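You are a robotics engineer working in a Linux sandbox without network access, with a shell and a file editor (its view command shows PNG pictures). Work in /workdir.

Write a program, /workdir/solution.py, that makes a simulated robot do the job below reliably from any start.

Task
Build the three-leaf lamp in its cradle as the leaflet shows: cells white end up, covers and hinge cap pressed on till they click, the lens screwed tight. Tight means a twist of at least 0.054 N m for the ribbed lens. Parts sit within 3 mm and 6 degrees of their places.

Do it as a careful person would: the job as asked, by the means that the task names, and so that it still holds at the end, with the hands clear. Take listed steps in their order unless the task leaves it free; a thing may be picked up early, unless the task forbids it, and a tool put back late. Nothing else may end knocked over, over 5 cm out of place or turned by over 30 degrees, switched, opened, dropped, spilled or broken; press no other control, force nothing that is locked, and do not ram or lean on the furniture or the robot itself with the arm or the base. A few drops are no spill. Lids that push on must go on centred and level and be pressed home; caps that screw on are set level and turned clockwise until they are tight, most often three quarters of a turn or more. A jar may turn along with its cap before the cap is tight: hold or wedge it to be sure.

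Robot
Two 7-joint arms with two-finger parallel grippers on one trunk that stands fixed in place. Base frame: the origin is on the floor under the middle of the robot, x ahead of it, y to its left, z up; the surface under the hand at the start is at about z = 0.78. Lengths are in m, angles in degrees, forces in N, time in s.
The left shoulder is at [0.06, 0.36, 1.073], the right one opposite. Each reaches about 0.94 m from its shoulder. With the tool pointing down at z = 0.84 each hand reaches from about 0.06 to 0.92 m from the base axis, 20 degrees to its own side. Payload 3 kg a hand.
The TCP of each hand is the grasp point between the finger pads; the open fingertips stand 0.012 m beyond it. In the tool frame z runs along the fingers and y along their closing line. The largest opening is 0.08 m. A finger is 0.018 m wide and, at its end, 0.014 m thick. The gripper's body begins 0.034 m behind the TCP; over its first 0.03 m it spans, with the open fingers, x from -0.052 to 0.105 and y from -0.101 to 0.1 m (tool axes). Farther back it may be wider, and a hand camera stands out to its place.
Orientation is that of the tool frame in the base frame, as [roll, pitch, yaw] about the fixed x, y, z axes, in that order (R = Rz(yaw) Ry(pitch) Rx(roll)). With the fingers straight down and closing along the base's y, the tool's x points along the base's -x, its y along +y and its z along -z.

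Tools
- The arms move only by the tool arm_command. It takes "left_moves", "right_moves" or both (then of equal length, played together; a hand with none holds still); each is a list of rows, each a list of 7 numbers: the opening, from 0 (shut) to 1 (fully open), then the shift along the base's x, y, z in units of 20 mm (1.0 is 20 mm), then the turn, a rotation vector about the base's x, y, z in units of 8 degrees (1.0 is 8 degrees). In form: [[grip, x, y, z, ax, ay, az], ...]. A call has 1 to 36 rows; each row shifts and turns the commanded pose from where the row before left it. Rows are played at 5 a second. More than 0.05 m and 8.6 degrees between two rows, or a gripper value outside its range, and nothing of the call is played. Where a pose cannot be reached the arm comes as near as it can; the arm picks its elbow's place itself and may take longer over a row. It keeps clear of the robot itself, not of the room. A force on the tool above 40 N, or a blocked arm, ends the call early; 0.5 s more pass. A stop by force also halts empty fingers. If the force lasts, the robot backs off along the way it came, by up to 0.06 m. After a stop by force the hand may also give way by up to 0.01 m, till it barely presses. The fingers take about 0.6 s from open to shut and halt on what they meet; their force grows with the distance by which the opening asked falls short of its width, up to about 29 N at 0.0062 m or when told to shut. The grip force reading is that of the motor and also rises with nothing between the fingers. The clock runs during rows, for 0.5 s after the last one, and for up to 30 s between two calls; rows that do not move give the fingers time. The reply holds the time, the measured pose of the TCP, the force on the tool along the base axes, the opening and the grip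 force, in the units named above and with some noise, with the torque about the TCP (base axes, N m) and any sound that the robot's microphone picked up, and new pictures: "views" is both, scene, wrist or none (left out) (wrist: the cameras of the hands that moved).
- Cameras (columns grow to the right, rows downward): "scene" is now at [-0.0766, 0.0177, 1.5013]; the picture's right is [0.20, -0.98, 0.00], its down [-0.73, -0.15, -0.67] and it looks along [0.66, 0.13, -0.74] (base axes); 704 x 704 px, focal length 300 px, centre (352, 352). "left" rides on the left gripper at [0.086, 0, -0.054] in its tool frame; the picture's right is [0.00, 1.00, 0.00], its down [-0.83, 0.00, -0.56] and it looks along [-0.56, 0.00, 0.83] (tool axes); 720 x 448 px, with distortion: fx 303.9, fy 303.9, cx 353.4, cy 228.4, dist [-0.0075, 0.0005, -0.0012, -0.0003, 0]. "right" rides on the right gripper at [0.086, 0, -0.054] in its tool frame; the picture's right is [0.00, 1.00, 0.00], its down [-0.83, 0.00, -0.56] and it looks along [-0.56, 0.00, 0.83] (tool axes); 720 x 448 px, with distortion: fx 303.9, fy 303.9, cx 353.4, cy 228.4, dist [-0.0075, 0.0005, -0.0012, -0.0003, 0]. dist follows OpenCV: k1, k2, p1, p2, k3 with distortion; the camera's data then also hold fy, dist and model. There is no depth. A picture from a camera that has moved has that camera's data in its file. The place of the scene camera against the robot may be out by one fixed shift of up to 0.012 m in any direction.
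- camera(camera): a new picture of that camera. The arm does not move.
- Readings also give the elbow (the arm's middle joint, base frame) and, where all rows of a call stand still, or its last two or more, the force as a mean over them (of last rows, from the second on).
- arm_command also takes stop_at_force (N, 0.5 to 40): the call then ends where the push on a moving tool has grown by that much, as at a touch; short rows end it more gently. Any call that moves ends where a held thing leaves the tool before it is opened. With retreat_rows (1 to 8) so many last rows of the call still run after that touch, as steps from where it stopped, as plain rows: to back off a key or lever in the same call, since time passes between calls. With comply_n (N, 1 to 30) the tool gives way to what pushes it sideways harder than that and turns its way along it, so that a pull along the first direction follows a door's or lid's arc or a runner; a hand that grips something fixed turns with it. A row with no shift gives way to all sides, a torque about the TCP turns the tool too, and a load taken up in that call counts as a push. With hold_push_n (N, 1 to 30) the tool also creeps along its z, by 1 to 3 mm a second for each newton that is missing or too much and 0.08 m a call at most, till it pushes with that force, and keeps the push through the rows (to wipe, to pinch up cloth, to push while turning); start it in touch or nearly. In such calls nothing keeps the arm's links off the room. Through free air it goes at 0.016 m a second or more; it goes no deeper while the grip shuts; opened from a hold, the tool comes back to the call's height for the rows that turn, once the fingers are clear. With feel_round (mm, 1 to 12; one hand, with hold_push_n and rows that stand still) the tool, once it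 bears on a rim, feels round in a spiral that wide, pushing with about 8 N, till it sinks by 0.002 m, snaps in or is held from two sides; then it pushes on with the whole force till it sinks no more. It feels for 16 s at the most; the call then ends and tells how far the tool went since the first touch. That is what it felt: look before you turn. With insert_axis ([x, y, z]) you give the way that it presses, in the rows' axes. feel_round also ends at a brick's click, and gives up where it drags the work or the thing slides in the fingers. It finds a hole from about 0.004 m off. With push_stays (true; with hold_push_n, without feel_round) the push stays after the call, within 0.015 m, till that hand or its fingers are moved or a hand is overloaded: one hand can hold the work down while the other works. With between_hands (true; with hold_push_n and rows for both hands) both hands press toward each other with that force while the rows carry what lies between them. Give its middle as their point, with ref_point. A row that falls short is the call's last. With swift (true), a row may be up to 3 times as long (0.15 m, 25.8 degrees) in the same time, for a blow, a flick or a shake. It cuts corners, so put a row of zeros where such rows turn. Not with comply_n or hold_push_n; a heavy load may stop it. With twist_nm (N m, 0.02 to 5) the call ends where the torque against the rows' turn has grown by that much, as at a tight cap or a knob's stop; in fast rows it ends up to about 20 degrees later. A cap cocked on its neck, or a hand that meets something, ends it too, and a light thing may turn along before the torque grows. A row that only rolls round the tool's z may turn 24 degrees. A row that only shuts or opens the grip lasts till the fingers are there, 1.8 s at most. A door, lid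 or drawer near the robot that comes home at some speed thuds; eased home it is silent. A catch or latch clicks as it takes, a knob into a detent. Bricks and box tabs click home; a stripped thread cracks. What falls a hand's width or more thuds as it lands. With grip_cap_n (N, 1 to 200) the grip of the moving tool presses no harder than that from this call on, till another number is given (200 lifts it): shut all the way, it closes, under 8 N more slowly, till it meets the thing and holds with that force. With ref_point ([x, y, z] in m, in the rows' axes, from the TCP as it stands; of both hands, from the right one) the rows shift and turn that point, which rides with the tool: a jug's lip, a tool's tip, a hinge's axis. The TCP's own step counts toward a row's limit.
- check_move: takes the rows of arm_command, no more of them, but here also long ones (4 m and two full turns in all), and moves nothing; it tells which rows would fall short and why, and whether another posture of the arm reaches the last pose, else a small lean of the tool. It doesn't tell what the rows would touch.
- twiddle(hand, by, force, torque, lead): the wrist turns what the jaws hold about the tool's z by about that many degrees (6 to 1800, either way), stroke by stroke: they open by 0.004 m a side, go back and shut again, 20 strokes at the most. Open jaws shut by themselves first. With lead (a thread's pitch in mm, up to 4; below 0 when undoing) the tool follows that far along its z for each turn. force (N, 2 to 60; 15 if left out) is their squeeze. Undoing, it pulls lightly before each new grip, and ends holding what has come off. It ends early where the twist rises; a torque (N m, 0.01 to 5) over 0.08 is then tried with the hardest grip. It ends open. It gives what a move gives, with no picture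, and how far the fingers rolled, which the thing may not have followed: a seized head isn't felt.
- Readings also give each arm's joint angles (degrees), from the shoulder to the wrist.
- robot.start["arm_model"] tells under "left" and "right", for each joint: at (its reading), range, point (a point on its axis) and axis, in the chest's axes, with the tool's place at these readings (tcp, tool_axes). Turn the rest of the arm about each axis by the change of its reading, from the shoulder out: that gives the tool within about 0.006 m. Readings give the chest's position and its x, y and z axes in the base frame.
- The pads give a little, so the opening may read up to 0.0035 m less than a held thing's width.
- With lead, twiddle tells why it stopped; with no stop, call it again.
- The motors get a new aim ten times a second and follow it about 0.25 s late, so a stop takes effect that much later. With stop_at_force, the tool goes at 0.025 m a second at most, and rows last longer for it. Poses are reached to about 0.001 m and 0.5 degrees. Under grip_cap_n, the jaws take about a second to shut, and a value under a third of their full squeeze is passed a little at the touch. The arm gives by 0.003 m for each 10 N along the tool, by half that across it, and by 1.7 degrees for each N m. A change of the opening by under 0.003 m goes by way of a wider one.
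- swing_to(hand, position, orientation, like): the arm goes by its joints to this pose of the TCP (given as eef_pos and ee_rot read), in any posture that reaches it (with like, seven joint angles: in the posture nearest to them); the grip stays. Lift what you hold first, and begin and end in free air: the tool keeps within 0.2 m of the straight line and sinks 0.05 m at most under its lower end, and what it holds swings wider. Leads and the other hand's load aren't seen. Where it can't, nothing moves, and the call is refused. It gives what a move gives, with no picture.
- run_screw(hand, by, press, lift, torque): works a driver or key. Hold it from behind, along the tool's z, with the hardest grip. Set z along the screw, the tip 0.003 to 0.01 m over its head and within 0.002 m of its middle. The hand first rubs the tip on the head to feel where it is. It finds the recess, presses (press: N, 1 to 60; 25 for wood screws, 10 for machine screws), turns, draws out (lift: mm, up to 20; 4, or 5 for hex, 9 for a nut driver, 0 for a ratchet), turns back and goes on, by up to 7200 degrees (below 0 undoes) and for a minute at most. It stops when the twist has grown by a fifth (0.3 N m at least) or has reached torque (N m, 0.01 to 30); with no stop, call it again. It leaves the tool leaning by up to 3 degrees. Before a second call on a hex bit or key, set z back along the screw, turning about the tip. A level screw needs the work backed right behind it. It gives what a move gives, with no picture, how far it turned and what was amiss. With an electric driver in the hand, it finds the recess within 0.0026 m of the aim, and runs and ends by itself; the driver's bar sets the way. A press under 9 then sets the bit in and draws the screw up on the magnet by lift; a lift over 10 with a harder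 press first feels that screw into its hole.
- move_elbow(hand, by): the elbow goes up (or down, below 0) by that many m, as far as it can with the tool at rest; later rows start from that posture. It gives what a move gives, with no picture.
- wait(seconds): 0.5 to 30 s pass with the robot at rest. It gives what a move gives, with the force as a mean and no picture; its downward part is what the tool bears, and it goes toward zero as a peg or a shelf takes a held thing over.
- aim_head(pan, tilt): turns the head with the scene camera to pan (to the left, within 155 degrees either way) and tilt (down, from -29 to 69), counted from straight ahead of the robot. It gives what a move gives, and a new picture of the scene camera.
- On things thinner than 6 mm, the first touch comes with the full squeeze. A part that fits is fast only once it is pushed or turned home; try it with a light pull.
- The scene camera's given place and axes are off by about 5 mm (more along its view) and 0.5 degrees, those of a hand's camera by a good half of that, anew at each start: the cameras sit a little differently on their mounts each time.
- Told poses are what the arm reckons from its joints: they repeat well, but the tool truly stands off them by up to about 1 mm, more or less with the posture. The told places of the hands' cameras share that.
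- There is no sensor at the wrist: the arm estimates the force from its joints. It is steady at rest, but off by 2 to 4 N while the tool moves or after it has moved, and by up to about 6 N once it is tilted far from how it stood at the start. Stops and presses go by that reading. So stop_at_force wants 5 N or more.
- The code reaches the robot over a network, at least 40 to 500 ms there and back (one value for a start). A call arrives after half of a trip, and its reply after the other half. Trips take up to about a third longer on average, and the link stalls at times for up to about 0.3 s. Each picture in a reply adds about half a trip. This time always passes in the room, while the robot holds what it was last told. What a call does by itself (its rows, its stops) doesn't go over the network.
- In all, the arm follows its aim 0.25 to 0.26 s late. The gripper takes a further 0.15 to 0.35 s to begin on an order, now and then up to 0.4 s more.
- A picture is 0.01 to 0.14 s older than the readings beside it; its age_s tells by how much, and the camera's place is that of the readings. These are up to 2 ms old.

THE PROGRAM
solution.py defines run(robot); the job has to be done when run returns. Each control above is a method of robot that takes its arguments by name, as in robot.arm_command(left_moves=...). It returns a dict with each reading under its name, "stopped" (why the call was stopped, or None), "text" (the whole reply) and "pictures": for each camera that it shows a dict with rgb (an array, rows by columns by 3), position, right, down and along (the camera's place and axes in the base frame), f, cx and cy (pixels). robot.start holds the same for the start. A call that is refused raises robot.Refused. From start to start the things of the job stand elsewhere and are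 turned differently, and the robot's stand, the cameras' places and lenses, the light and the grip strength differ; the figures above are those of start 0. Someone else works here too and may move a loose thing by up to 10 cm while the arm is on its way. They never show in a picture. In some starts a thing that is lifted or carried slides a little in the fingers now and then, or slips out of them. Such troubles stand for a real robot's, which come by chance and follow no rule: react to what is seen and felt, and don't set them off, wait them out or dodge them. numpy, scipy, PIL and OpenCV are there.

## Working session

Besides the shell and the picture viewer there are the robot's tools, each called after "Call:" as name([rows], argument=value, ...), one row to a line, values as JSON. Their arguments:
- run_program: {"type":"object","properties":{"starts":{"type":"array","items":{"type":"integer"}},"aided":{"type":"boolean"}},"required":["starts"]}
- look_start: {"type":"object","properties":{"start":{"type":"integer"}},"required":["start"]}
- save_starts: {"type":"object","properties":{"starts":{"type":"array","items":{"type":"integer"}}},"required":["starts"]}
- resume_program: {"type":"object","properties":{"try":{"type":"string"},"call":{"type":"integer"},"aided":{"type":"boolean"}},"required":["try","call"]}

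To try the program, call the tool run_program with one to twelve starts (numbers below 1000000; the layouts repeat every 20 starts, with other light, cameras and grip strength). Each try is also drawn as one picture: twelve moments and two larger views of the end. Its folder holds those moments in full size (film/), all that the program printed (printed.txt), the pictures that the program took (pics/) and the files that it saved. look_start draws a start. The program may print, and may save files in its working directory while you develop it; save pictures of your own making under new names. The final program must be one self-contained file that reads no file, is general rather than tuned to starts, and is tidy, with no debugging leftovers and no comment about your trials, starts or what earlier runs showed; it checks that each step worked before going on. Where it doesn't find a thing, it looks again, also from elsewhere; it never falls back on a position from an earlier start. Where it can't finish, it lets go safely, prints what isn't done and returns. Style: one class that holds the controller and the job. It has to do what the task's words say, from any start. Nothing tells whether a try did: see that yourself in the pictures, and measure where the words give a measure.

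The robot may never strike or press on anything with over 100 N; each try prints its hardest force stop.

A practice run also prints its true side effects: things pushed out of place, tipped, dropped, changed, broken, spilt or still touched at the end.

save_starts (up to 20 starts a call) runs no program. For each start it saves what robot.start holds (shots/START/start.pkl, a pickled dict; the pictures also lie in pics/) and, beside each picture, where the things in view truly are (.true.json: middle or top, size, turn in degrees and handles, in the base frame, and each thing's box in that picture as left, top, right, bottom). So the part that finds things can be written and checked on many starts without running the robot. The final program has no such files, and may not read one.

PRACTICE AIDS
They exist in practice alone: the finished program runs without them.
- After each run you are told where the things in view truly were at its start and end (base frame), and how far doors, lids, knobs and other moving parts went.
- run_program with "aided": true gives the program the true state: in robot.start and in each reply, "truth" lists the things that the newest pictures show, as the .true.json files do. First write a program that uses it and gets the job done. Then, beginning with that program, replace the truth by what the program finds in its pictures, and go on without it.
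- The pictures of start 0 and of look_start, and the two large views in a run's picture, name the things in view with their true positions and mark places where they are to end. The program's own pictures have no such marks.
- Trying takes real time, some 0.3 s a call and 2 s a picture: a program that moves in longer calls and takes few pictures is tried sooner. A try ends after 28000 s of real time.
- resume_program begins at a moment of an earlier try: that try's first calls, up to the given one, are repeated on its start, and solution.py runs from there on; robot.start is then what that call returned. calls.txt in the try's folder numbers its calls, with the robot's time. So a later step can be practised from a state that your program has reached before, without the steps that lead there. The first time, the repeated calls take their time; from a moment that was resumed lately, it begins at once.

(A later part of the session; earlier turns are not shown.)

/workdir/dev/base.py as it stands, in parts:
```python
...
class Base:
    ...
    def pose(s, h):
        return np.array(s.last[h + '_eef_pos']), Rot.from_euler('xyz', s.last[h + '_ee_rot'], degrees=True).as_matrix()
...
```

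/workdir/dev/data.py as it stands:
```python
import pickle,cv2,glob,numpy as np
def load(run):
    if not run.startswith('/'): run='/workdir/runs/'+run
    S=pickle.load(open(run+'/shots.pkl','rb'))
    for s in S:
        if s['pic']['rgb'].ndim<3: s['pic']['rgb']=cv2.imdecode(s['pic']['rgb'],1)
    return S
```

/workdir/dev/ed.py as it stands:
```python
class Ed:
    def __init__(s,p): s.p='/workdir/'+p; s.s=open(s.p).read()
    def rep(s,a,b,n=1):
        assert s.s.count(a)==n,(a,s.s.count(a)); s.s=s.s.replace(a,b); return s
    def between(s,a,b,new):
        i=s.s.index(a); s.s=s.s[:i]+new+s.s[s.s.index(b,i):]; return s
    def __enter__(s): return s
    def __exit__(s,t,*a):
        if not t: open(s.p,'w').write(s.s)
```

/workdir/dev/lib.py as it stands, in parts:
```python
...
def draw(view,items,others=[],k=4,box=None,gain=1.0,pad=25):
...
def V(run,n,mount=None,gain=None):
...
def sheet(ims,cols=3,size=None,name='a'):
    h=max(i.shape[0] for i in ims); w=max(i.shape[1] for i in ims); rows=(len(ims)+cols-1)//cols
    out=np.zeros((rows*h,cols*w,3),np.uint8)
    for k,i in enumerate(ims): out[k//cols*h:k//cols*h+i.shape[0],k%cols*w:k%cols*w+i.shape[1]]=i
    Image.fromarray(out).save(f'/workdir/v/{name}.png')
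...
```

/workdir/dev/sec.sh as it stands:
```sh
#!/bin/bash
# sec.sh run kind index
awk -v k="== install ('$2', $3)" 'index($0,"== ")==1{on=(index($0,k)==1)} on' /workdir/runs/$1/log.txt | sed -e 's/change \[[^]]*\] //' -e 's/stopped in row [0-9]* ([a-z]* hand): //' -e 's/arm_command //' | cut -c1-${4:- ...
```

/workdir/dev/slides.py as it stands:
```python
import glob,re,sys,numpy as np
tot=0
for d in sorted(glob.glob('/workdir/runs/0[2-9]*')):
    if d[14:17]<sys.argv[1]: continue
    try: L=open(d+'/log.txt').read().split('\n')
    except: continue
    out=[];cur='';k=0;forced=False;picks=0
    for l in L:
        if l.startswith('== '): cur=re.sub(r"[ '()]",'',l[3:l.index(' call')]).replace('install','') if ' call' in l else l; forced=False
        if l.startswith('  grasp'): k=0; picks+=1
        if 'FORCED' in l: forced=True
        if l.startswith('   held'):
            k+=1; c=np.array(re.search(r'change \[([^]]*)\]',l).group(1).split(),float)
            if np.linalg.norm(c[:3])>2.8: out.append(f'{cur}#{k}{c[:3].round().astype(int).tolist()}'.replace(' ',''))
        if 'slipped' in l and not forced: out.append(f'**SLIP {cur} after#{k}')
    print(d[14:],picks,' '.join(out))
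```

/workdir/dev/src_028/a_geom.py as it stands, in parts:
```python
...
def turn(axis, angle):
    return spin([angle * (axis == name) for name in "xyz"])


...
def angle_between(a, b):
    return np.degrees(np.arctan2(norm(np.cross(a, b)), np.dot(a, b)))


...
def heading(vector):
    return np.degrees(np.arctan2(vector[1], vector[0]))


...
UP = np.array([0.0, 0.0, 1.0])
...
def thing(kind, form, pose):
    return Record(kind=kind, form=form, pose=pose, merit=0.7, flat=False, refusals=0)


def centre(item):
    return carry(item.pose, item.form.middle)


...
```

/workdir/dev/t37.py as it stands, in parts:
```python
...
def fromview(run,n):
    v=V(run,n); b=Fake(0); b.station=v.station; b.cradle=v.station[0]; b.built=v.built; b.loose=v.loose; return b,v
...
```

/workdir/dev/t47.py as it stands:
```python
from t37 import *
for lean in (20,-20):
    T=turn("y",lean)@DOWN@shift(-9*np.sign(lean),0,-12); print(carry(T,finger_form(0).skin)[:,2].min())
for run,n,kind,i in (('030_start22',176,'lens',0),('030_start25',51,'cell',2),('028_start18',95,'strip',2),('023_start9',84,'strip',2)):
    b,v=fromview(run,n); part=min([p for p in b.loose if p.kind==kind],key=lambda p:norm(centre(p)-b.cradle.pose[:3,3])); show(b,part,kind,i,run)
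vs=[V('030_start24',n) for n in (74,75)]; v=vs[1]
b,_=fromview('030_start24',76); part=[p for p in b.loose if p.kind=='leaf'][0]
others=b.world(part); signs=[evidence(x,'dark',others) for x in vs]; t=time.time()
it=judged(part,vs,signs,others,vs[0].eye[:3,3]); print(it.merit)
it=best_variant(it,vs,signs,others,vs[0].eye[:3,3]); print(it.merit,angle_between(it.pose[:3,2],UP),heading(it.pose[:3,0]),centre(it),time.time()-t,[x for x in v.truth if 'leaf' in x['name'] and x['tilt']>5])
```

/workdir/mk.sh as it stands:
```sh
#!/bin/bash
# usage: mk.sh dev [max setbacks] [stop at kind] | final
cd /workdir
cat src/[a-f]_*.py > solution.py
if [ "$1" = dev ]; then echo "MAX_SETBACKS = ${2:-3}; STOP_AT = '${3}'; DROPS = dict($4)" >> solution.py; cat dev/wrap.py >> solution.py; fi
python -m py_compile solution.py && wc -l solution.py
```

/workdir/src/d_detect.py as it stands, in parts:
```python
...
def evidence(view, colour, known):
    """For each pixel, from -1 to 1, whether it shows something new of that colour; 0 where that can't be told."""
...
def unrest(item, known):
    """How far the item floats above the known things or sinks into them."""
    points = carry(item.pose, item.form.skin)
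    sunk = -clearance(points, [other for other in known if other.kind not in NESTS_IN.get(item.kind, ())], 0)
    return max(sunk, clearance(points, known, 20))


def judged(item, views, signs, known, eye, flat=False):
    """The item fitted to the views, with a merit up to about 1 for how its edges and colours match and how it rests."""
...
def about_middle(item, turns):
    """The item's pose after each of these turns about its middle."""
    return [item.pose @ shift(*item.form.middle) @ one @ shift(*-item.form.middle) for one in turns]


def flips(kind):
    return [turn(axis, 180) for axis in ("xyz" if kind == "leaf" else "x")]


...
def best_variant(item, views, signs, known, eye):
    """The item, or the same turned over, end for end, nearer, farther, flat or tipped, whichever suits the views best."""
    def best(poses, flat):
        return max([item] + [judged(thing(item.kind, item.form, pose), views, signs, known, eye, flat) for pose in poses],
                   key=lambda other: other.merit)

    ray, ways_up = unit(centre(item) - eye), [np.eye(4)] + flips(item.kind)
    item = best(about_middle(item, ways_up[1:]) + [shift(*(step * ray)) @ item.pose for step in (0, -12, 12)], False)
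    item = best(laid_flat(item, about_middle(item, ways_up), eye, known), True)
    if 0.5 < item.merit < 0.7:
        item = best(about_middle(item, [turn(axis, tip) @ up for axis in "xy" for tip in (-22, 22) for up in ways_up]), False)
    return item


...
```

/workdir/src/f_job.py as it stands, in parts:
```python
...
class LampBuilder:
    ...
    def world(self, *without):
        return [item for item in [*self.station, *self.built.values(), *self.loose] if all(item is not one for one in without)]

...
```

View /workdir/v/a.png

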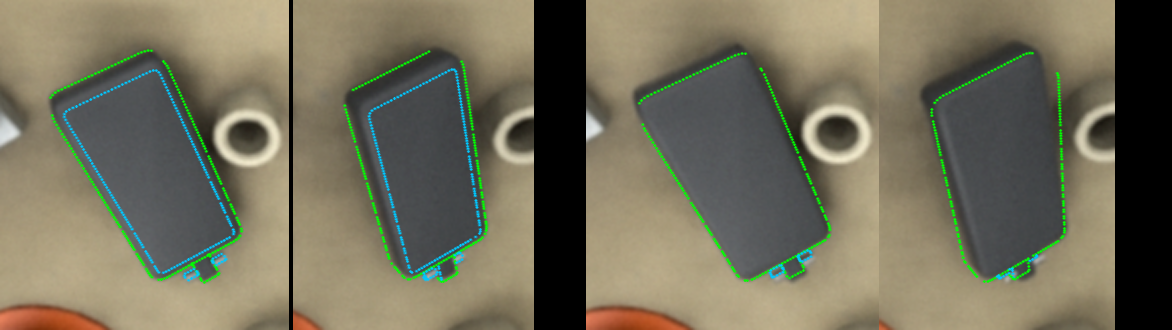

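```bash
cd /workdir/dev; python - <<'E'
from ed import Ed
with Ed('src/d_detect.py') as e:
    e.rep('''        item = best(about_middle(item, [turn(axis, tip) @ up for axis in "xy" for tip in (-22, 22) for up in ways_up]), False)
''','''        item = best(about_middle(item, [turn(axis, tip) for axis in "xy" for tip in (-22, 22)]), False)
        item = best(about_middle(item, ways_up), False)
''')
E
cat > t49.py <<'E'
from t37 import *
for run,ns,m in (('030_start24',(74,75),76),('030_start24',(77,78),79)):
    vs=[V(run,n) for n in ns]; v=vs[1]
    b,_=fromview(run,m); part=[p for p in b.loose if p.kind=='leaf'][0]
    others=b.world(part); signs=[evidence(x,'dark',others) for x in vs]; t=time.time()
    it=judged(part,vs,signs,others,vs[0].eye[:3,3]); print(it.merit)
    it=best_variant(it,vs,signs,others,vs[0].eye[:3,3]); print(it.merit,angle_between(it.pose[:3,2],UP),heading(it.pose[:3,0]),centre(it),time.time()-t,[x for x in v.truth if 'leaf' in x['name'] and x['tilt']>5])
    for p in about_middle(it,flips('leaf')):
        o=judged(thing('leaf',it.form,p),vs,signs,others,vs[0].eye[:3,3]); print('  ',round(o.merit,2),round(angle_between(o.pose[:3,2],UP)),centre(o),unrest(o,others))
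E
python t49.py | cut -c1-250; python t47.py | head -6 | cut -c1-250
```

```text
0.5619046320455792
0.8140688074993364 25.699506526392454 13.619131910013014 [571.14 116.48 805.24] 1.0843544006347656 [{'name': 'grey leaf', 'centre': [0.575, 0.117, 0.804], 'size': [0.097, 0.04, 0.013], 'yaw': -164.0, 'tilt': 156, 'foot_top_z': [0.787, 0.82]}]
   0.73 154 [571.17 116.85 806.18] 2.1334686279296875
   0.51 154 [571.28 116.77 806.06] 1.8987274169921875
   0.55 26 [571.03 116.41 805.22] 2.794464111328125
0.6110730715672257
0.8027805668841475 24.35499164443468 26.62521338663789 [563.79 116.67 803.16] 1.0583906173706055 [{'name': 'grey leaf', 'centre': [0.569, 0.12, 0.804], 'size': [0.097, 0.04, 0.013], 'yaw': -153.0, 'tilt': 155, 'foot_top_z': [0.787, 0.82]}]
   0.74 156 [563.62 117.23 804.58] 4.894732475280762
   0.48 155 [563.63 117.19 804.53] 4.962237358093262
   0.53 25 [563.76 116.69 803.24] 6.136627197265625
-6.156362579862034
-6.156362579862037
030_start22 lens direct 5s right cost 7.6 [ 2.  9. 17.] [-0.2  -0.74 -0.64] twist [-0.  0.  0.] [-0.  0. -0.] open 65 room 1.9 lean [45. 21.] yaw -65 | then lean [-48.  13.] yaw 75 0
030_start25 cell NONE 24s drag None 25s
028_start18 strip NONE 1s drag ('left', 'lean [  5. -19.] yaw -165', array([ 0., 70.,  0.])) 1s
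023_start9 strip NONE 3s drag ('right', 'lean [20. -0.] yaw 90', array([70.,  0.,  0.])) 5s
```

```bash
cd /workdir; cp -r src dev/src_031; ./mk.sh dev 5; df -h /workdir | tail -1; du -sh runs
```

```text
1913 solution.py
/dev/vda        252G  8.6G   73G  11% /
7.1G	runs
```

Call:
run_program(starts=[40,41,43,44,46,48,55,57], aided=true)

```text
start 40: the program ran to its end; ended at 866 s after 413 calls; force stops 0; side effects: none; picture: runs/031_start40/film.png
truly, at the start (base frame, m): orange hub middle [0.7, 0.494, 0.817], turned 157.0 degrees; purple cell middle [0.453, 0.395, 0.813], turned -90.0 degrees; grey leaf middle [0.413, 0.555, 0.786], turned 17.0 degrees; light strip middle [0.447, -0.055, 0.8], turned -90.0 degrees; purple cell middle [0.453, 0.35, 0.813], turned -90.0 degrees; grey leaf middle [0.524, 0.558, 0.791], turned -87.0 degrees; light strip middle [0.525, -0.055, 0.8], turned -90.0 degrees; purple cell middle [0.498, 0.291, 0.813], turned -51.0 degrees; grey leaf middle [0.603, 0.465, 0.794], turned 90.0 degrees; light strip middle [0.603, -0.055, 0.8], turned -90.0 degrees; opal cover middle [0.69, -0.121, 0.786], turned 56.0 degrees; opal cover middle [0.448, -0.157, 0.794], turned 54.0 degrees; opal cover middle [0.586, -0.308, 0.786], turned 34.0 degrees; orange hinge cap middle [0.593, 0.246, 0.801], turned -90.0 degrees; ribbed lens middle [0.593, 0.058, 0.801], turned -90.0 degrees; green press button middle [0.796, -0.191, 0.857], slid to -0.0 (shut 0.0, open 0.005)
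truly, at the end (base frame, m): orange hub middle [0.498, 0.144, 0.833], turned 151.0 degrees; grey leaf middle [0.58, 0.15, 0.863], turned 0.0 degrees; grey leaf middle [0.461, 0.219, 0.863], turned 119.0 degrees; grey leaf middle [0.462, 0.081, 0.863], turned -120.0 degrees; opal cover middle [0.458, 0.075, 0.872], turned 59.0 degrees; opal cover middle [0.587, 0.15, 0.872], turned 0.0 degrees; opal cover middle [0.458, 0.224, 0.872], turned 119.0 degrees; orange hinge cap middle [0.501, 0.15, 0.881], turned -58.0 degrees; ribbed lens middle [0.501, 0.15, 0.901], turned -96.0 degrees; battery middle [0.438, -0.48, 0.793], turned -4.0 degrees; driver board middle [0.459, -0.5, 0.786], turned to -0.0 degrees (shut 0.0, open 170.0); driver board middle [0.432, -0.598, 0.786], turned to -0.0 degrees (shut 0.0, open 170.0); battery middle [0.459, -0.616, 0.793], turned -173.0 degrees; battery middle [0.513, -0.592, 0.793], turned 9.0 degrees; driver board middle [0.512, -0.482, 0.786], turned to -0.0 degrees (shut 0.0, open 170.0); battery middle [0.537, -0.504, 0.793], turned 174.0 degrees
truly, parts that move: green press button slides from 0 (shut) to 5 (open) mm: -0 at the start, -0 to -0 on the way, -0 at the end; battery lead turns from 0 (shut) to 110 (open) degrees: -0 at the start, -0 to -0 on the way, 0 at the end; driver board turns from 0 (shut) to 170 (open) degrees: -0 at the start, -0 to -0 on the way, -0 at the end; driver board turns from 0 (shut) to 170 (open) degrees: -0 at the start, -0 to -0 on the way, -0 at the end; driver board turns from 0 (shut) to 170 (open) degrees: -0 at the start, -0 to -0 on the way, -0 at the end
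the lamp is built

start 41: the program ran to its end; ended at 788 s after 441 calls; force stops 0; side effects: none; picture: runs/031_start41/film.png
truly, at the start (base frame, m): orange hub middle [0.739, 0.21, 0.825], turned -70.0 degrees; purple cell middle [0.603, 0.245, 0.813], turned -90.0 degrees; grey leaf middle [0.634, 0.314, 0.794], turned -16.0 degrees; light strip middle [0.597, -0.205, 0.8], turned -90.0 degrees; purple cell middle [0.603, 0.2, 0.813], turned -90.0 degrees; grey leaf middle [0.675, 0.431, 0.786], turned -133.0 degrees; light strip middle [0.675, -0.205, 0.8], turned -90.0 degrees; purple cell middle [0.627, 0.143, 0.813], turned -19.0 degrees; grey leaf middle [0.778, 0.32, 0.794], turned -145.0 degrees; light strip middle [0.753, -0.205, 0.8], turned -90.0 degrees; opal cover middle [0.564, -0.321, 0.794], turned -20.0 degrees; opal cover middle [0.675, -0.322, 0.794], turned -90.0 degrees; opal cover middle [0.703, -0.466, 0.786], turned 123.0 degrees; orange hinge cap middle [0.743, 0.096, 0.801], turned -90.0 degrees; ribbed lens middle [0.743, -0.092, 0.801], turned -90.0 degrees; lamp cradle middle [0.672, 0.0, 0.825], turned -90.0 degrees
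truly, at the end (base frame, m): orange hub middle [0.648, 0.006, 0.833], turned 29.0 degrees; grey leaf middle [0.612, 0.07, 0.863], turned 121.0 degrees; grey leaf middle [0.731, 0.0, 0.863], turned 0.0 degrees; grey leaf middle [0.611, -0.068, 0.863], turned -120.0 degrees; opal cover middle [0.608, -0.073, 0.872], turned 60.0 degrees; opal cover middle [0.738, 0.0, 0.872], turned -180.0 degrees; opal cover middle [0.609, 0.076, 0.872], turned 120.0 degrees; orange hinge cap middle [0.651, 0.001, 0.881], turned -50.0 degrees; ribbed lens middle [0.651, 0.001, 0.901], turned -109.0 degrees; battery middle [0.588, -0.63, 0.793], turned -4.0 degrees; driver board middle [0.609, -0.65, 0.786], turned to -0.0 degrees (shut 0.0, open 170.0); driver board middle [0.662, -0.632, 0.786], turned to -0.0 degrees (shut 0.0, open 170.0)
truly, parts that move: battery lead turns from 0 (shut) to 110 (open) degrees: -0 at the start, -0 to -0 on the way, -0 at the end; green press button slides from 0 (shut) to 5 (open) mm: -0 at the start, -0 to -0 on the way, -0 at the end; driver board turns from 0 (shut) to 170 (open) degrees: -0 at the start, -0 to -0 on the way, -0 at the end; driver board turns from 0 (shut) to 170 (open) degrees: -0 at the start, -0 to -0 on the way, -0 at the end; driver board turns from 0 (shut) to 170 (open) degrees: -0 at the start, -0 to -0 on the way, -0 at the end
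setback: the cap is not where it was
the lamp is built

start 43: the program ran to its end; ended at 153 s after 81 calls; force stops 0; side effects: tl hub is still touched; picture: runs/031_start43/film.png
truly, at the start (base frame, m): orange hub middle [0.596, 0.239, 0.825], turned 175.0 degrees; purple cell middle [0.503, 0.295, 0.813], turned -90.0 degrees; grey leaf middle [0.497, 0.365, 0.794], turned 90.0 degrees; light strip middle [0.497, -0.155, 0.8], turned -90.0 degrees; purple cell middle [0.48, 0.242, 0.813], turned -78.0 degrees; grey leaf middle [0.63, 0.442, 0.793], turned -68.0 degrees; light strip middle [0.575, -0.155, 0.8], turned -90.0 degrees; purple cell middle [0.721, 0.052, 0.801], turned 180.0 degrees; grey leaf middle [0.769, 0.37, 0.787], turned -105.0 degrees; light strip middle [0.653, -0.155, 0.8], turned -90.0 degrees; opal cover middle [0.459, -0.32, 0.794], turned 101.0 degrees; opal cover middle [0.571, -0.309, 0.794], turned 47.0 degrees; opal cover middle [0.718, -0.271, 0.791], turned -108.0 degrees; orange hinge cap middle [0.643, 0.146, 0.801], turned -90.0 degrees; ribbed lens middle [0.643, -0.042, 0.801], turned -90.0 degrees; lamp cradle middle [0.572, 0.05, 0.825], turned -90.0 degrees
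truly, at the end (base frame, m): orange hub middle [0.545, 0.187, 0.813], turned -166.0 degrees; purple cell middle [0.503, 0.295, 0.813], turned -90.0 degrees; grey leaf middle [0.497, 0.365, 0.794], turned 90.0 degrees; light strip middle [0.497, -0.155, 0.8], turned -90.0 degrees; purple cell middle [0.48, 0.242, 0.813], turned -78.0 degrees; grey leaf middle [0.63, 0.442, 0.793], turned -68.0 degrees; light strip middle [0.575, -0.155, 0.8], turned -90.0 degrees; purple cell middle [0.721, 0.052, 0.801], turned 180.0 degrees; grey leaf middle [0.769, 0.37, 0.787], turned -105.0 degrees; light strip middle [0.653, -0.155, 0.8], turned -90.0 degrees; opal cover middle [0.459, -0.32, 0.794], turned 101.0 degrees; opal cover middle [0.571, -0.309, 0.794], turned 47.0 degrees; opal cover middle [0.718, -0.271, 0.791], turned -108.0 degrees; orange hinge cap middle [0.643, 0.146, 0.801], turned -90.0 degrees; ribbed lens middle [0.643, -0.042, 0.801], turned -90.0 degrees; lamp cradle middle [0.572, 0.05, 0.825], turned -90.0 degrees
truly, parts that move: green press button slides from 0 (shut) to 5 (open) mm: -0 at the start, -0 to -0 on the way, -0 at the end; battery lead turns from 0 (shut) to 110 (open) degrees: -0 at the start, -0 to -0 on the way, -0 at the end
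setback: the hub is not where it was
setback: the fingers met something on their way to the hub
setback: the fingers met something on their way to the hub
setback: the fingers met something on their way to the hub
dev stop

start 44: the program ran to its end; ended at 812 s after 445 calls; force stops 0; side effects: none; picture: runs/031_start44/film.png
truly, at the start (base frame, m): orange hub middle [0.628, 0.16, 0.825], turned -86.0 degrees; purple cell middle [0.637, 0.25, 0.813], turned -156.0 degrees; grey leaf middle [0.497, 0.315, 0.793], turned -74.0 degrees; light strip middle [0.547, -0.255, 0.8], turned -90.0 degrees; purple cell middle [0.553, 0.15, 0.813], turned -90.0 degrees; grey leaf middle [0.657, 0.387, 0.786], turned 2.0 degrees; light strip middle [0.625, -0.255, 0.8], turned -90.0 degrees; purple cell middle [0.553, 0.105, 0.813], turned -90.0 degrees; grey leaf middle [0.773, 0.304, 0.792], turned -41.0 degrees; light strip middle [0.703, -0.255, 0.8], turned -90.0 degrees; opal cover middle [0.57, -0.505, 0.786], turned 150.0 degrees; opal cover middle [0.714, -0.351, 0.794], turned 87.0 degrees; opal cover middle [0.747, -0.444, 0.791], turned 166.0 degrees; orange hinge cap middle [0.693, 0.046, 0.801], turned -90.0 degrees; ribbed lens middle [0.521, -0.372, 0.801], turned -60.0 degrees; lamp cradle middle [0.622, -0.05, 0.825], turned -90.0 degrees
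truly, at the end (base frame, m): orange hub middle [0.598, -0.044, 0.833], turned 30.0 degrees; grey leaf middle [0.681, -0.05, 0.863], turned -1.0 degrees; grey leaf middle [0.562, 0.019, 0.863], turned 120.0 degrees; grey leaf middle [0.561, -0.118, 0.863], turned -120.0 degrees; opal cover middle [0.687, -0.05, 0.872], turned 180.0 degrees; opal cover middle [0.559, 0.025, 0.872], turned 120.0 degrees; opal cover middle [0.558, -0.124, 0.872], turned -120.0 degrees; orange hinge cap middle [0.601, -0.05, 0.881], turned -53.0 degrees; ribbed lens middle [0.601, -0.05, 0.901], turned -25.0 degrees; battery middle [0.538, -0.68, 0.793], turned -4.0 degrees; driver board middle [0.559, -0.7, 0.786], turned to -0.0 degrees (shut 0.0, open 170.0); driver board middle [0.612, -0.682, 0.786], turned to -0.0 degrees (shut 0.0, open 170.0)
truly, parts that move: green press button slides from 0 (shut) to 5 (open) mm: -0 at the start, -0 to -0 on the way, -0 at the end; battery lead turns from 0 (shut) to 110 (open) degrees: -0 at the start, -0 to -0 on the way, -0 at the end; driver board turns from 0 (shut) to 170 (open) degrees: -0 at the start, -0 to -0 on the way, -0 at the end; driver board turns from 0 (shut) to 170 (open) degrees: -0 at the start, -0 to -0 on the way, -0 at the end
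setback: the leaf is not where it was
the lamp is built

start 46: the program ran to its end; ended at 458 s after 279 calls; force stops 0; side effects: none; picture: runs/031_start46/film.png
truly, at the start (base frame, m): orange hub middle [0.539, 0.36, 0.825], turned -70.0 degrees; purple cell middle [0.403, 0.395, 0.813], turned -90.0 degrees; grey leaf middle [0.416, 0.477, 0.794], turned -46.0 degrees; light strip middle [0.397, -0.055, 0.8], turned -90.0 degrees; purple cell middle [0.403, 0.35, 0.813], turned -90.0 degrees; grey leaf middle [0.425, 0.585, 0.786], turned -161.0 degrees; light strip middle [0.475, -0.055, 0.8], turned -90.0 degrees; purple cell middle [0.403, 0.305, 0.813], turned -90.0 degrees; grey leaf middle [0.667, 0.457, 0.787], turned 117.0 degrees; light strip middle [0.553, -0.055, 0.8], turned -90.0 degrees; opal cover middle [0.399, -0.288, 0.786], turned -157.0 degrees; opal cover middle [0.493, -0.156, 0.794], turned -2.0 degrees; opal cover middle [0.607, -0.226, 0.791], turned 90.0 degrees; orange hinge cap middle [0.543, 0.246, 0.801], turned -90.0 degrees; ribbed lens middle [0.543, 0.058, 0.801], turned -90.0 degrees; green press button middle [0.746, -0.191, 0.857], slid to -0.0 (shut 0.0, open 0.005)
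truly, at the end (base frame, m): orange hub middle [0.447, 0.155, 0.833], turned 30.0 degrees; purple cell middle [0.436, 0.15, 0.857], turned -166.0 degrees; grey leaf middle [0.411, 0.218, 0.863], turned 120.0 degrees; light strip middle [0.537, 0.15, 0.862], turned 1.0 degrees; purple cell middle [0.458, 0.137, 0.857], turned -103.0 degrees; grey leaf middle [0.53, 0.15, 0.863], turned 0.0 degrees; light strip middle [0.407, 0.224, 0.862], turned -61.0 degrees; purple cell middle [0.458, 0.162, 0.857], turned -100.0 degrees; grey leaf middle [0.411, 0.081, 0.863], turned -121.0 degrees; light strip middle [0.41, 0.077, 0.867], turned -120.0 degrees; opal cover middle [0.399, -0.288, 0.786], turned -157.0 degrees; opal cover middle [0.493, -0.156, 0.794], turned -2.0 degrees; opal cover middle [0.607, -0.226, 0.791], turned 90.0 degrees; orange hinge cap middle [0.543, 0.246, 0.801], turned -90.0 degrees; ribbed lens middle [0.543, 0.058, 0.801], turned -90.0 degrees; lamp cradle middle [0.472, 0.15, 0.825], turned -90.0 degrees
truly, parts that move: green press button slides from 0 (shut) to 5 (open) mm: -0 at the start, -0 to -0 on the way, -0 at the end; press ram slides from 0 (shut) to 105 (open) mm: 0 at the start, 0 to 0 on the way, 0 at the end; battery lead turns from 0 (shut) to 110 (open) degrees: -0 at the start, -0 to -0 on the way, -0 at the end
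lf.attempt(steps[0][1])
    ~~~~~~~~~~~~^^^^^^^^^^^^^
  File "solution.py", line 1904, in attempt
    return super().attempt(logged)
           ~~~~~~~~~~~~~~~^^^^^^^^
  File "solution.py", line 1771, in attempt
    step()
    ~~~~^^
  File "solution.py", line 1899, in logged
    try: step()
         ~~~~^^
  File "solution.py", line 1698, in install
    self.confirm(key)
    ~~~~~~~~~~~~^^^^^
  File "solution.py", line 1681, in confirm
    self.loose += [item] * (item.merit > 0.4)
                  ~~~~~~~^~~~~~~~~~~~~~~~~~~~
TypeError: can't multiply sequence by non-int of type 'numpy.bool'

start 48: the program ran to its end; ended at 434 s after 206 calls; force stops 0; side effects: none; picture: runs/031_start48/film.png
truly, at the start (base frame, m): orange hub middle [0.763, 0.326, 0.817], turned 73.0 degrees; purple cell middle [0.457, 0.465, 0.787], turned 178.0 degrees; grey leaf middle [0.497, 0.365, 0.794], turned 90.0 degrees; light strip middle [0.497, -0.155, 0.8], turned -90.0 degrees; purple cell middle [0.503, 0.25, 0.813], turned -90.0 degrees; grey leaf middle [0.577, 0.404, 0.794], turned -67.0 degrees; light strip middle [0.575, -0.155, 0.8], turned -90.0 degrees; purple cell middle [0.503, 0.205, 0.813], turned -90.0 degrees; grey leaf middle [0.701, 0.477, 0.786], turned -69.0 degrees; light strip middle [0.653, -0.155, 0.8], turned -90.0 degrees; opal cover middle [0.51, -0.255, 0.794], turned -163.0 degrees; opal cover middle [0.496, -0.398, 0.786], turned -159.0 degrees; opal cover middle [0.687, -0.386, 0.786], turned -30.0 degrees; orange hinge cap middle [0.643, 0.146, 0.801], turned -90.0 degrees; ribbed lens middle [0.748, -0.211, 0.793], turned -153.0 degrees; lamp cradle middle [0.572, 0.05, 0.825], turned -90.0 degrees
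truly, at the end (base frame, m): orange hub middle [0.798, 0.302, 0.8], turned -160.0 degrees; purple cell middle [0.457, 0.465, 0.787], turned 178.0 degrees; grey leaf middle [0.497, 0.365, 0.794], turned 90.0 degrees; light strip middle [0.497, -0.155, 0.8], turned -90.0 degrees; purple cell middle [0.503, 0.25, 0.813], turned -90.0 degrees; grey leaf middle [0.577, 0.404, 0.794], turned -67.0 degrees; light strip middle [0.575, -0.155, 0.8], turned -90.0 degrees; purple cell middle [0.503, 0.205, 0.813], turned -90.0 degrees; grey leaf middle [0.701, 0.477, 0.786], turned -69.0 degrees; light strip middle [0.653, -0.155, 0.8], turned -90.0 degrees; opal cover middle [0.51, -0.255, 0.794], turned -163.0 degrees; opal cover middle [0.496, -0.398, 0.786], turned -159.0 degrees; opal cover middle [0.687, -0.386, 0.786], turned -30.0 degrees; orange hinge cap middle [0.643, 0.146, 0.801], turned -90.0 degrees; ribbed lens middle [0.748, -0.211, 0.793], turned -153.0 degrees; empty housing middle [0.936, 0.448, 0.812], turned -35.0 degrees
truly, parts that move: battery lead turns from 0 (shut) to 110 (open) degrees: -0 at the start, -0 to -0 on the way, -0 at the end
setback: the hub is not where it was
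setback: no good grip on the hub is to be had
setback: no good grip on the hub is to be had
setback: the fingers met something on their way to the hub
dev stop

start 55: the program ran to its end; ended at 770 s after 443 calls; force stops 0; side effects: none; picture: runs/031_start55/film.png
truly, at the start (base frame, m): orange hub middle [0.739, 0.26, 0.825], turned -70.0 degrees; purple cell middle [0.745, 0.485, 0.805], turned -16.0 degrees; grey leaf middle [0.591, 0.435, 0.794], turned 74.0 degrees; light strip middle [0.597, -0.155, 0.8], turned -90.0 degrees; purple cell middle [0.603, 0.25, 0.813], turned -90.0 degrees; grey leaf middle [0.859, 0.422, 0.787], turned 98.0 degrees; light strip middle [0.675, -0.155, 0.8], turned -90.0 degrees; purple cell middle [0.603, 0.205, 0.813], turned -90.0 degrees; grey leaf middle [0.779, 0.385, 0.794], turned -87.0 degrees; light strip middle [0.753, -0.155, 0.8], turned -90.0 degrees; opal cover middle [0.791, -0.238, 0.794], turned -174.0 degrees; opal cover middle [0.578, -0.26, 0.794], turned 57.0 degrees; opal cover middle [0.759, -0.344, 0.792], turned -124.0 degrees; orange hinge cap middle [0.743, 0.146, 0.801], turned -90.0 degrees; ribbed lens middle [0.743, -0.042, 0.801], turned -90.0 degrees; lamp cradle middle [0.672, 0.05, 0.825], turned -90.0 degrees
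truly, at the end (base frame, m): orange hub middle [0.648, 0.056, 0.833], turned 30.0 degrees; grey leaf middle [0.611, -0.018, 0.863], turned -120.0 degrees; grey leaf middle [0.612, 0.12, 0.863], turned 120.0 degrees; grey leaf middle [0.731, 0.05, 0.863], turned -1.0 degrees; opal cover middle [0.608, 0.125, 0.872], turned -60.0 degrees; opal cover middle [0.737, 0.05, 0.872], turned -1.0 degrees; opal cover middle [0.608, -0.024, 0.872], turned -120.0 degrees; orange hinge cap middle [0.651, 0.05, 0.881], turned -52.0 degrees; ribbed lens middle [0.651, 0.05, 0.901], turned -110.0 degrees; battery middle [0.588, -0.58, 0.793], turned -4.0 degrees; driver board middle [0.609, -0.6, 0.786], turned to -0.0 degrees (shut 0.0, open 170.0); driver board middle [0.582, -0.698, 0.786], turned to -0.0 degrees (shut 0.0, open 170.0); driver board middle [0.662, -0.582, 0.786], turned to -0.0 degrees (shut 0.0, open 170.0); battery middle [0.609, -0.716, 0.793], turned -173.0 degrees
truly, parts that move: battery lead turns from 0 (shut) to 110 (open) degrees: -0 at the start, -0 to -0 on the way, 0 at the end; green press button slides from 0 (shut) to 5 (open) mm: -0 at the start, -0 to -0 on the way, -0 at the end; driver board turns from 0 (shut) to 170 (open) degrees: -0 at the start, -0 to -0 on the way, -0 at the end; driver board turns from 0 (shut) to 170 (open) degrees: -0 at the start, -0 to -0 on the way, -0 at the end; driver board turns from 0 (shut) to 170 (open) degrees: -0 at the start, -0 to -0 on the way, -0 at the end
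setback: the cell slipped out of the fingers
setback: the leaf slipped out of the fingers
the lamp is built

start 57: the program ran to its end; ended at 885 s after 453 calls; force stops 0; side effects: none; picture: runs/031_start57/film.png
truly, at the start (base frame, m): orange hub middle [0.592, 0.227, 0.825], turned -4.0 degrees; purple cell middle [0.662, 0.27, 0.813], turned -85.0 degrees; grey leaf middle [0.608, 0.356, 0.791], turned -165.0 degrees; light strip middle [0.597, -0.255, 0.8], turned -90.0 degrees; purple cell middle [0.603, 0.15, 0.813], turned -90.0 degrees; grey leaf middle [0.865, 0.293, 0.787], turned 116.0 degrees; light strip middle [0.675, -0.255, 0.8], turned -90.0 degrees; purple cell middle [0.82, -0.028, 0.801], turned -58.0 degrees; grey leaf middle [0.728, 0.392, 0.786], turned 11.0 degrees; light strip middle [0.753, -0.255, 0.8], turned -90.0 degrees; opal cover middle [0.563, -0.44, 0.793], turned 119.0 degrees; opal cover middle [0.754, -0.457, 0.791], turned -108.0 degrees; opal cover middle [0.543, -0.233, 0.791], turned 96.0 degrees; orange hinge cap middle [0.743, 0.046, 0.801], turned -90.0 degrees; ribbed lens middle [0.743, -0.142, 0.801], turned -90.0 degrees; lamp cradle middle [0.672, -0.05, 0.825], turned -90.0 degrees
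truly, at the end (base frame, m): orange hub middle [0.648, -0.045, 0.833], turned 30.0 degrees; grey leaf middle [0.612, 0.019, 0.863], turned 120.0 degrees; grey leaf middle [0.611, -0.118, 0.863], turned -120.0 degrees; grey leaf middle [0.731, -0.05, 0.863], turned 0.0 degrees; opal cover middle [0.608, 0.025, 0.872], turned 120.0 degrees; opal cover middle [0.608, -0.124, 0.872], turned -120.0 degrees; opal cover middle [0.737, -0.05, 0.872], turned 0.0 degrees; orange hinge cap middle [0.651, -0.05, 0.881], turned -16.0 degrees; ribbed lens middle [0.651, -0.05, 0.901], turned -111.0 degrees; battery middle [0.588, -0.68, 0.793], turned -4.0 degrees; driver board middle [0.609, -0.7, 0.786], turned to -0.0 degrees (shut 0.0, open 170.0)
truly, parts that move: battery lead turns from 0 (shut) to 110 (open) degrees: -0 at the start, -0 to -0 on the way, 0 at the end; green press button slides from 0 (shut) to 5 (open) mm: -0 at the start, -0 to -0 on the way, -0 at the end; driver board turns from 0 (shut) to 170 (open) degrees: -0 at the start, -0 to -0 on the way, -0 at the end
all covers sit flush and have been pressed, but one snap went unheard
the lamp is built
```

```bash
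cd /workdir; python dev/sum.py 031 | cut -c1-420; python dev/slides.py 031 | cut -c1-200; dev/sec.sh 031_start43 hub 0 215 | sed -e 's/bias.*//' | head -40
```

```text
031_start40 [] SSS_S | rolled ['709.0', '2.0'] | worst misfit 1.3 1.1 merit 0.51 end call 413 t 866.0 cpu 112
031_start41 ['cap,0:SETBACK the cap is not where it was call 375 v 128'] _S_S_S_S | rolled ['715.0', '2.0'] | worst misfit 1.4 1.1 merit 0.57 end call 441 t 787.8 cpu 110
031_start43 ['hub,0:SETBACK the hub is not where it was call 33 v 15', 'hub,0:SETBACK the fingers met something on their way to the hub ca', 'hub,0:SETBACK the fingers met something on their way to the hub ca', 'hub,0:SETBACK the fingers met something on their way to the hub ca', 'hub,0:SETBACK the fingers met something on their way to the hub ca']  | rolled []  end call 81 t 152.6 cpu 47
031_start44 ['cell,1:press', 'leaf,1:16 held', 'leaf,2:SETBACK the leaf is not where it was call 208 v 77'] SSS_S | rolled ['695.0', '2.0'] | worst misfit 3.9 5.5 merit 0.50 end call 445 t 812.2 cpu 117
031_start46 []  | rolled [] | worst misfit 3.3 10.8 merit 0.50 end call 279 t 457.9 cpu 86
031_start48 ['hub,0:SETBACK the hub is not where it was call 33 v 15', 'hub,0:no plan', 'hub,0:drag', 'hub,0:no plan', 'hub,0:drag', 'hub,0:no plan', 'hub,0:drag', 'hub,0:no plan', 'hub,0:drag', 'hub,0:SETBACK no good grip on the hub is to be had call 87 v 31', 'hub,0:no plan', 'hub,0:drag', 'hub,0:no plan', 'hub,0:drag', 'hub,0:no plan', 'hub,0:drag', 'hub,0:no plan', 'hub,0:drag', 'hub,0:SETBACK no good grip on the
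031_start55 ['cell,1:miss', 'cell,1:SETBACK the cell slipped out of the fingers call 85 v 31', 'leaf,0:miss', 'leaf,0:SETBACK the leaf slipped out of the fingers call 148 v 51'] _SSS_S | rolled ['719.0', '3.0'] | worst misfit 1.0 0.9 merit 0.46 end call 443 t 769.4 cpu 112
031_start57 ['cell,2:set down', 'cell,2:hand over'] ___SS_S | rolled ['714.0', '2.0'] | worst misfit 1.9 1.1 merit 0.56 end call 453 t 885.1 cpu 144
031_start40 15 leaf,1#1[-1,0,5]
031_start41 16 
031_start43 5 
031_start44 16 
031_start46 10 leaf,1#1[4,0,0]
031_start48 2 
031_start55 17 **SLIP cell,1 after#0 **SLIP leaf,0 after#0 leaf,0#1[0,0,4] leaf,2#1[1,0,4]
031_start57 17 cover,2#1[0,0,4]
== install ('hub', 0) call 26 t 40.5 cpu 30 v 12 snaps 0
  located v14 hub 0.92 flat (597.5 246.3 787.6 | yaw 24.8 tilt 0.1) e-t [0.9 0.8 0.1] y175.0 t0
  plan direct left cost 2.03 grip [-2.3 -3.9 56. ] [-0. -0. -1.] cam 0.5 twist [0. 0. 0.] w 56 open 70 drop 0 cpu 0
  grasp v15 (597.5 246.3 787.6 | yaw 24.8 tilt 0.1) e-t [49.8 42.   9.1] y165.0 t62 width 70.0
  SETBACK the hub is not where it was call 33 v 15
== install ('hub', 0) call 35 t 82.0 cpu 32 v 15 snaps 0
  located v19 hub 0.68  (515.8 188.6 794.8 | yaw 120.5 tilt 60.8) e-t [-3.2  0.  -2.9] y165.0 t62
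  plan direct left cost 4.69 grip [-1.4 -2.4 62.7] [-0.2 -0.3 -0.9] cam 0.5 twist [0. 0. 0.] w 56 open 70 drop 0 cpu 1
   #48 left [576.2 223.8 838.5] F [-0.5, 1.0, -0.6] w 0.07 stop: F heard: None
  grasp v20 (515.3 187.9 795.8 | yaw 121.9 tilt 62.1) e-t [-3.6  0.  -2.7] y165.0 t62 width 70.0
  SETBACK the fingers met something on their way to the hub call 48 v 20
== install ('hub', 0) call 50 t 107.6 cpu 40 v 20 snaps 0
  located v22 hub 0.79  (516.9 188.7 793.6 | yaw 127.0 tilt 57.7) e-t [-2.4  0.2 -2.4] y163.0 t62
  plan direct left cost 3.98 grip [-2.3 -3.9 56. ] [-0.2 -0.3 -0.9] cam 0.5 twist [0. 0. 0.] w 56 open 70 drop 0 cpu 1
   #59 left [577.1 218.  838.6] F [1.2, 2.8, -0.1] w 0.07 stop: F heard: None
  grasp v23 (514.7 188.1 796.1 | yaw 124.2 tilt 61.8) e-t [-3.3  0.  -2.2] y163.0 t62 width 70.0
  SETBACK the fingers met something on their way to the hub call 59 v 23
== install ('hub', 0) call 61 t 123.0 cpu 43 v 23 snaps 0
  located v25 hub 0.76  (515.0 188.4 793.9 | yaw 127.0 tilt 57.8) e-t [-2.1 -0.  -1.2] y169.0 t62
  plan direct left cost 3.99 grip [-2.3 -3.9 56. ] [-0.2 -0.3 -0.9] cam 0.5 twist [0. 0. 0.] w 56 open 70 drop 0 cpu 1
   #70 left [578.6 207.6 837.9] F [-0.8, 1.9, -0.8] w 0.07 stop: F heard: None
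  grasp v26 (514.2 188.7 794.4 | yaw 125.5 tilt 60.4) e-t [-1.9 -0.1 -2.1] y169.0 t62 width 70.0
  SETBACK the fingers met something on their way to the hub call 70 v 26
== install ('hub', 0) call 72 t 139.0 cpu 45 v 26 snaps 0
  located v28 hub 0.74  (513.2 189.1 795.3 | yaw 122.4 tilt 60.9) e-t [0.6 0.1 0.5] y-172.0 t63
  plan direct left cost 4.19 grip [-2.3 -3.9 56. ] [-0.2 -0.3 -0.9] cam 0.5 twist [0. 0. 0.] w 56 open 70 drop 0 cpu 1
   #81 left [582.  196.3 837.5] F [-0.3, 2.3, -1.7] w 0.07 stop: F heard: None
  grasp v29 (512.9 189.3 795.6 | yaw 120.7 tilt 62.6) e-t [ 0.8  0.1 -0.1] y-172.0 t63 width 70.0
  SETBACK the fingers met something on their way to the hub call 81 v 29
final [] real 198
end call 81 t 152.6 cpu 47
```

```bash
cd /workdir; dev/sec.sh 031_start48 hub 0 200 | sed -e 's/bias.*//' | grep -v "^  no plan\|^  drag" | head -24; cd dev; python - <<'E'
from lib import *
ims=[]
for run,ns in (('031_start43',(19,20,22,23)),('031_start48',(18,19,22,23))):
  for n in ns:
    v=V(run,n); h=[p for p in V(run,n+1).loose if p.kind=='hub']
    ims.append(draw(v,h[:1],[],k=350))
sheet(ims,4)
E
```

```text
== install ('hub', 0) call 26 t 47.0 cpu 28 v 12 snaps 0
  located v14 hub 0.86 flat (769.3 323.9 779.8 | yaw 43.0 tilt 0.0) e-t [ 0.1 -0.2  0.3] y73.0 t0
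  plan direct left cost 2.55 grip [-2.3 -3.9 56. ] [-0. -0. -1.] cam 0.5 twist [0. 0. 0.] w 56 open 70 drop 0 cpu 0
   #32 left [770.2 319.7 880.9] F [-1.6, -0.4, 0.3] w 0.0699 stop: None heard: thud
  grasp v15 (769.3 323.9 779.8 | yaw 43.0 tilt 0.0) e-t [-43.7  -4.3  12.3] y162.0 t62 width 69.9
  SETBACK the hub is not where it was call 33 v 15
== install ('hub', 0) call 35 t 88.5 cpu 30 v 15 snaps 0
  located v19 hub 0.70  (781.1 339.6 788.0 | yaw 14.1 tilt 61.5) e-t [ 3.4 -2.7  5.8] y-161.0 t62
   #46 left [798.5 311.2 859.1] F [-1.1, -0.1, 0.7] w 0.0 stop: None heard: None
   #47 left [798.3 351.6 836.2] F [-0.4, -0.4, 0.9] w 0.0 stop: None heard: None
  located v23 hub 0.89  (781.4 340.0 788.2 | yaw 33.4 tilt 62.4) e-t [ 2.8 -1.8  5.6] y-161.0 t63
   #59 left [799.8 311.8 856.9] F [-1.0, 0.4, 0.5] w 0.0 stop: None heard: None
   #60 left [729.4 312.2 824.7] F [0.0, -0.6, 0.1] w 0.0 stop: None heard: None
  located v27 hub 0.68  (778.4 338.7 788.4 | yaw 8.0 tilt 61.8) e-t [ 1.1 -3.   6.1] y-160.0 t62
   #72 left [791.4 307.7 865.2] F [-0.6, 0.4, 0.1] w 0.0 stop: F heard: None
   #73 left [730.6 342.9 828.2] F [-0.8, 0.7, -0.3] w 0.0 stop: None heard: None
  located v31 hub 0.67  (779.5 338.5 787.2 | yaw 4.9 tilt 61.4) e-t [ 1.9 -3.1  5.1] y-160.0 t62
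   #85 left [792.3 308.1 864.7] F [-0.5, -1.0, -1.1] w 0.0 stop: F heard: None
   #86 left [731.9 343.8 827.9] F [-1.6, 0.4, -0.5] w 0.0 stop: None heard: None
  SETBACK no good grip on the hub is to be had call 87 v 31
== install ('hub', 0) call 89 t 200.9 cpu 54 v 31 snaps 0
  located v35 hub 0.67  (779.3 338.7 787.4 | yaw 4.9 tilt 61.7) e-t [ 1.8 -3.1  5.2] y-160.0 t62
   #100 left [792.  308.4 862.9] F [-2.1, 0.1, -0.5] w 0.0 stop: F heard: None
   #101 left [731.6 343.4 823.3] F [-0.9, -1.0, 1.2] w 0.0 stop: None heard: None
```

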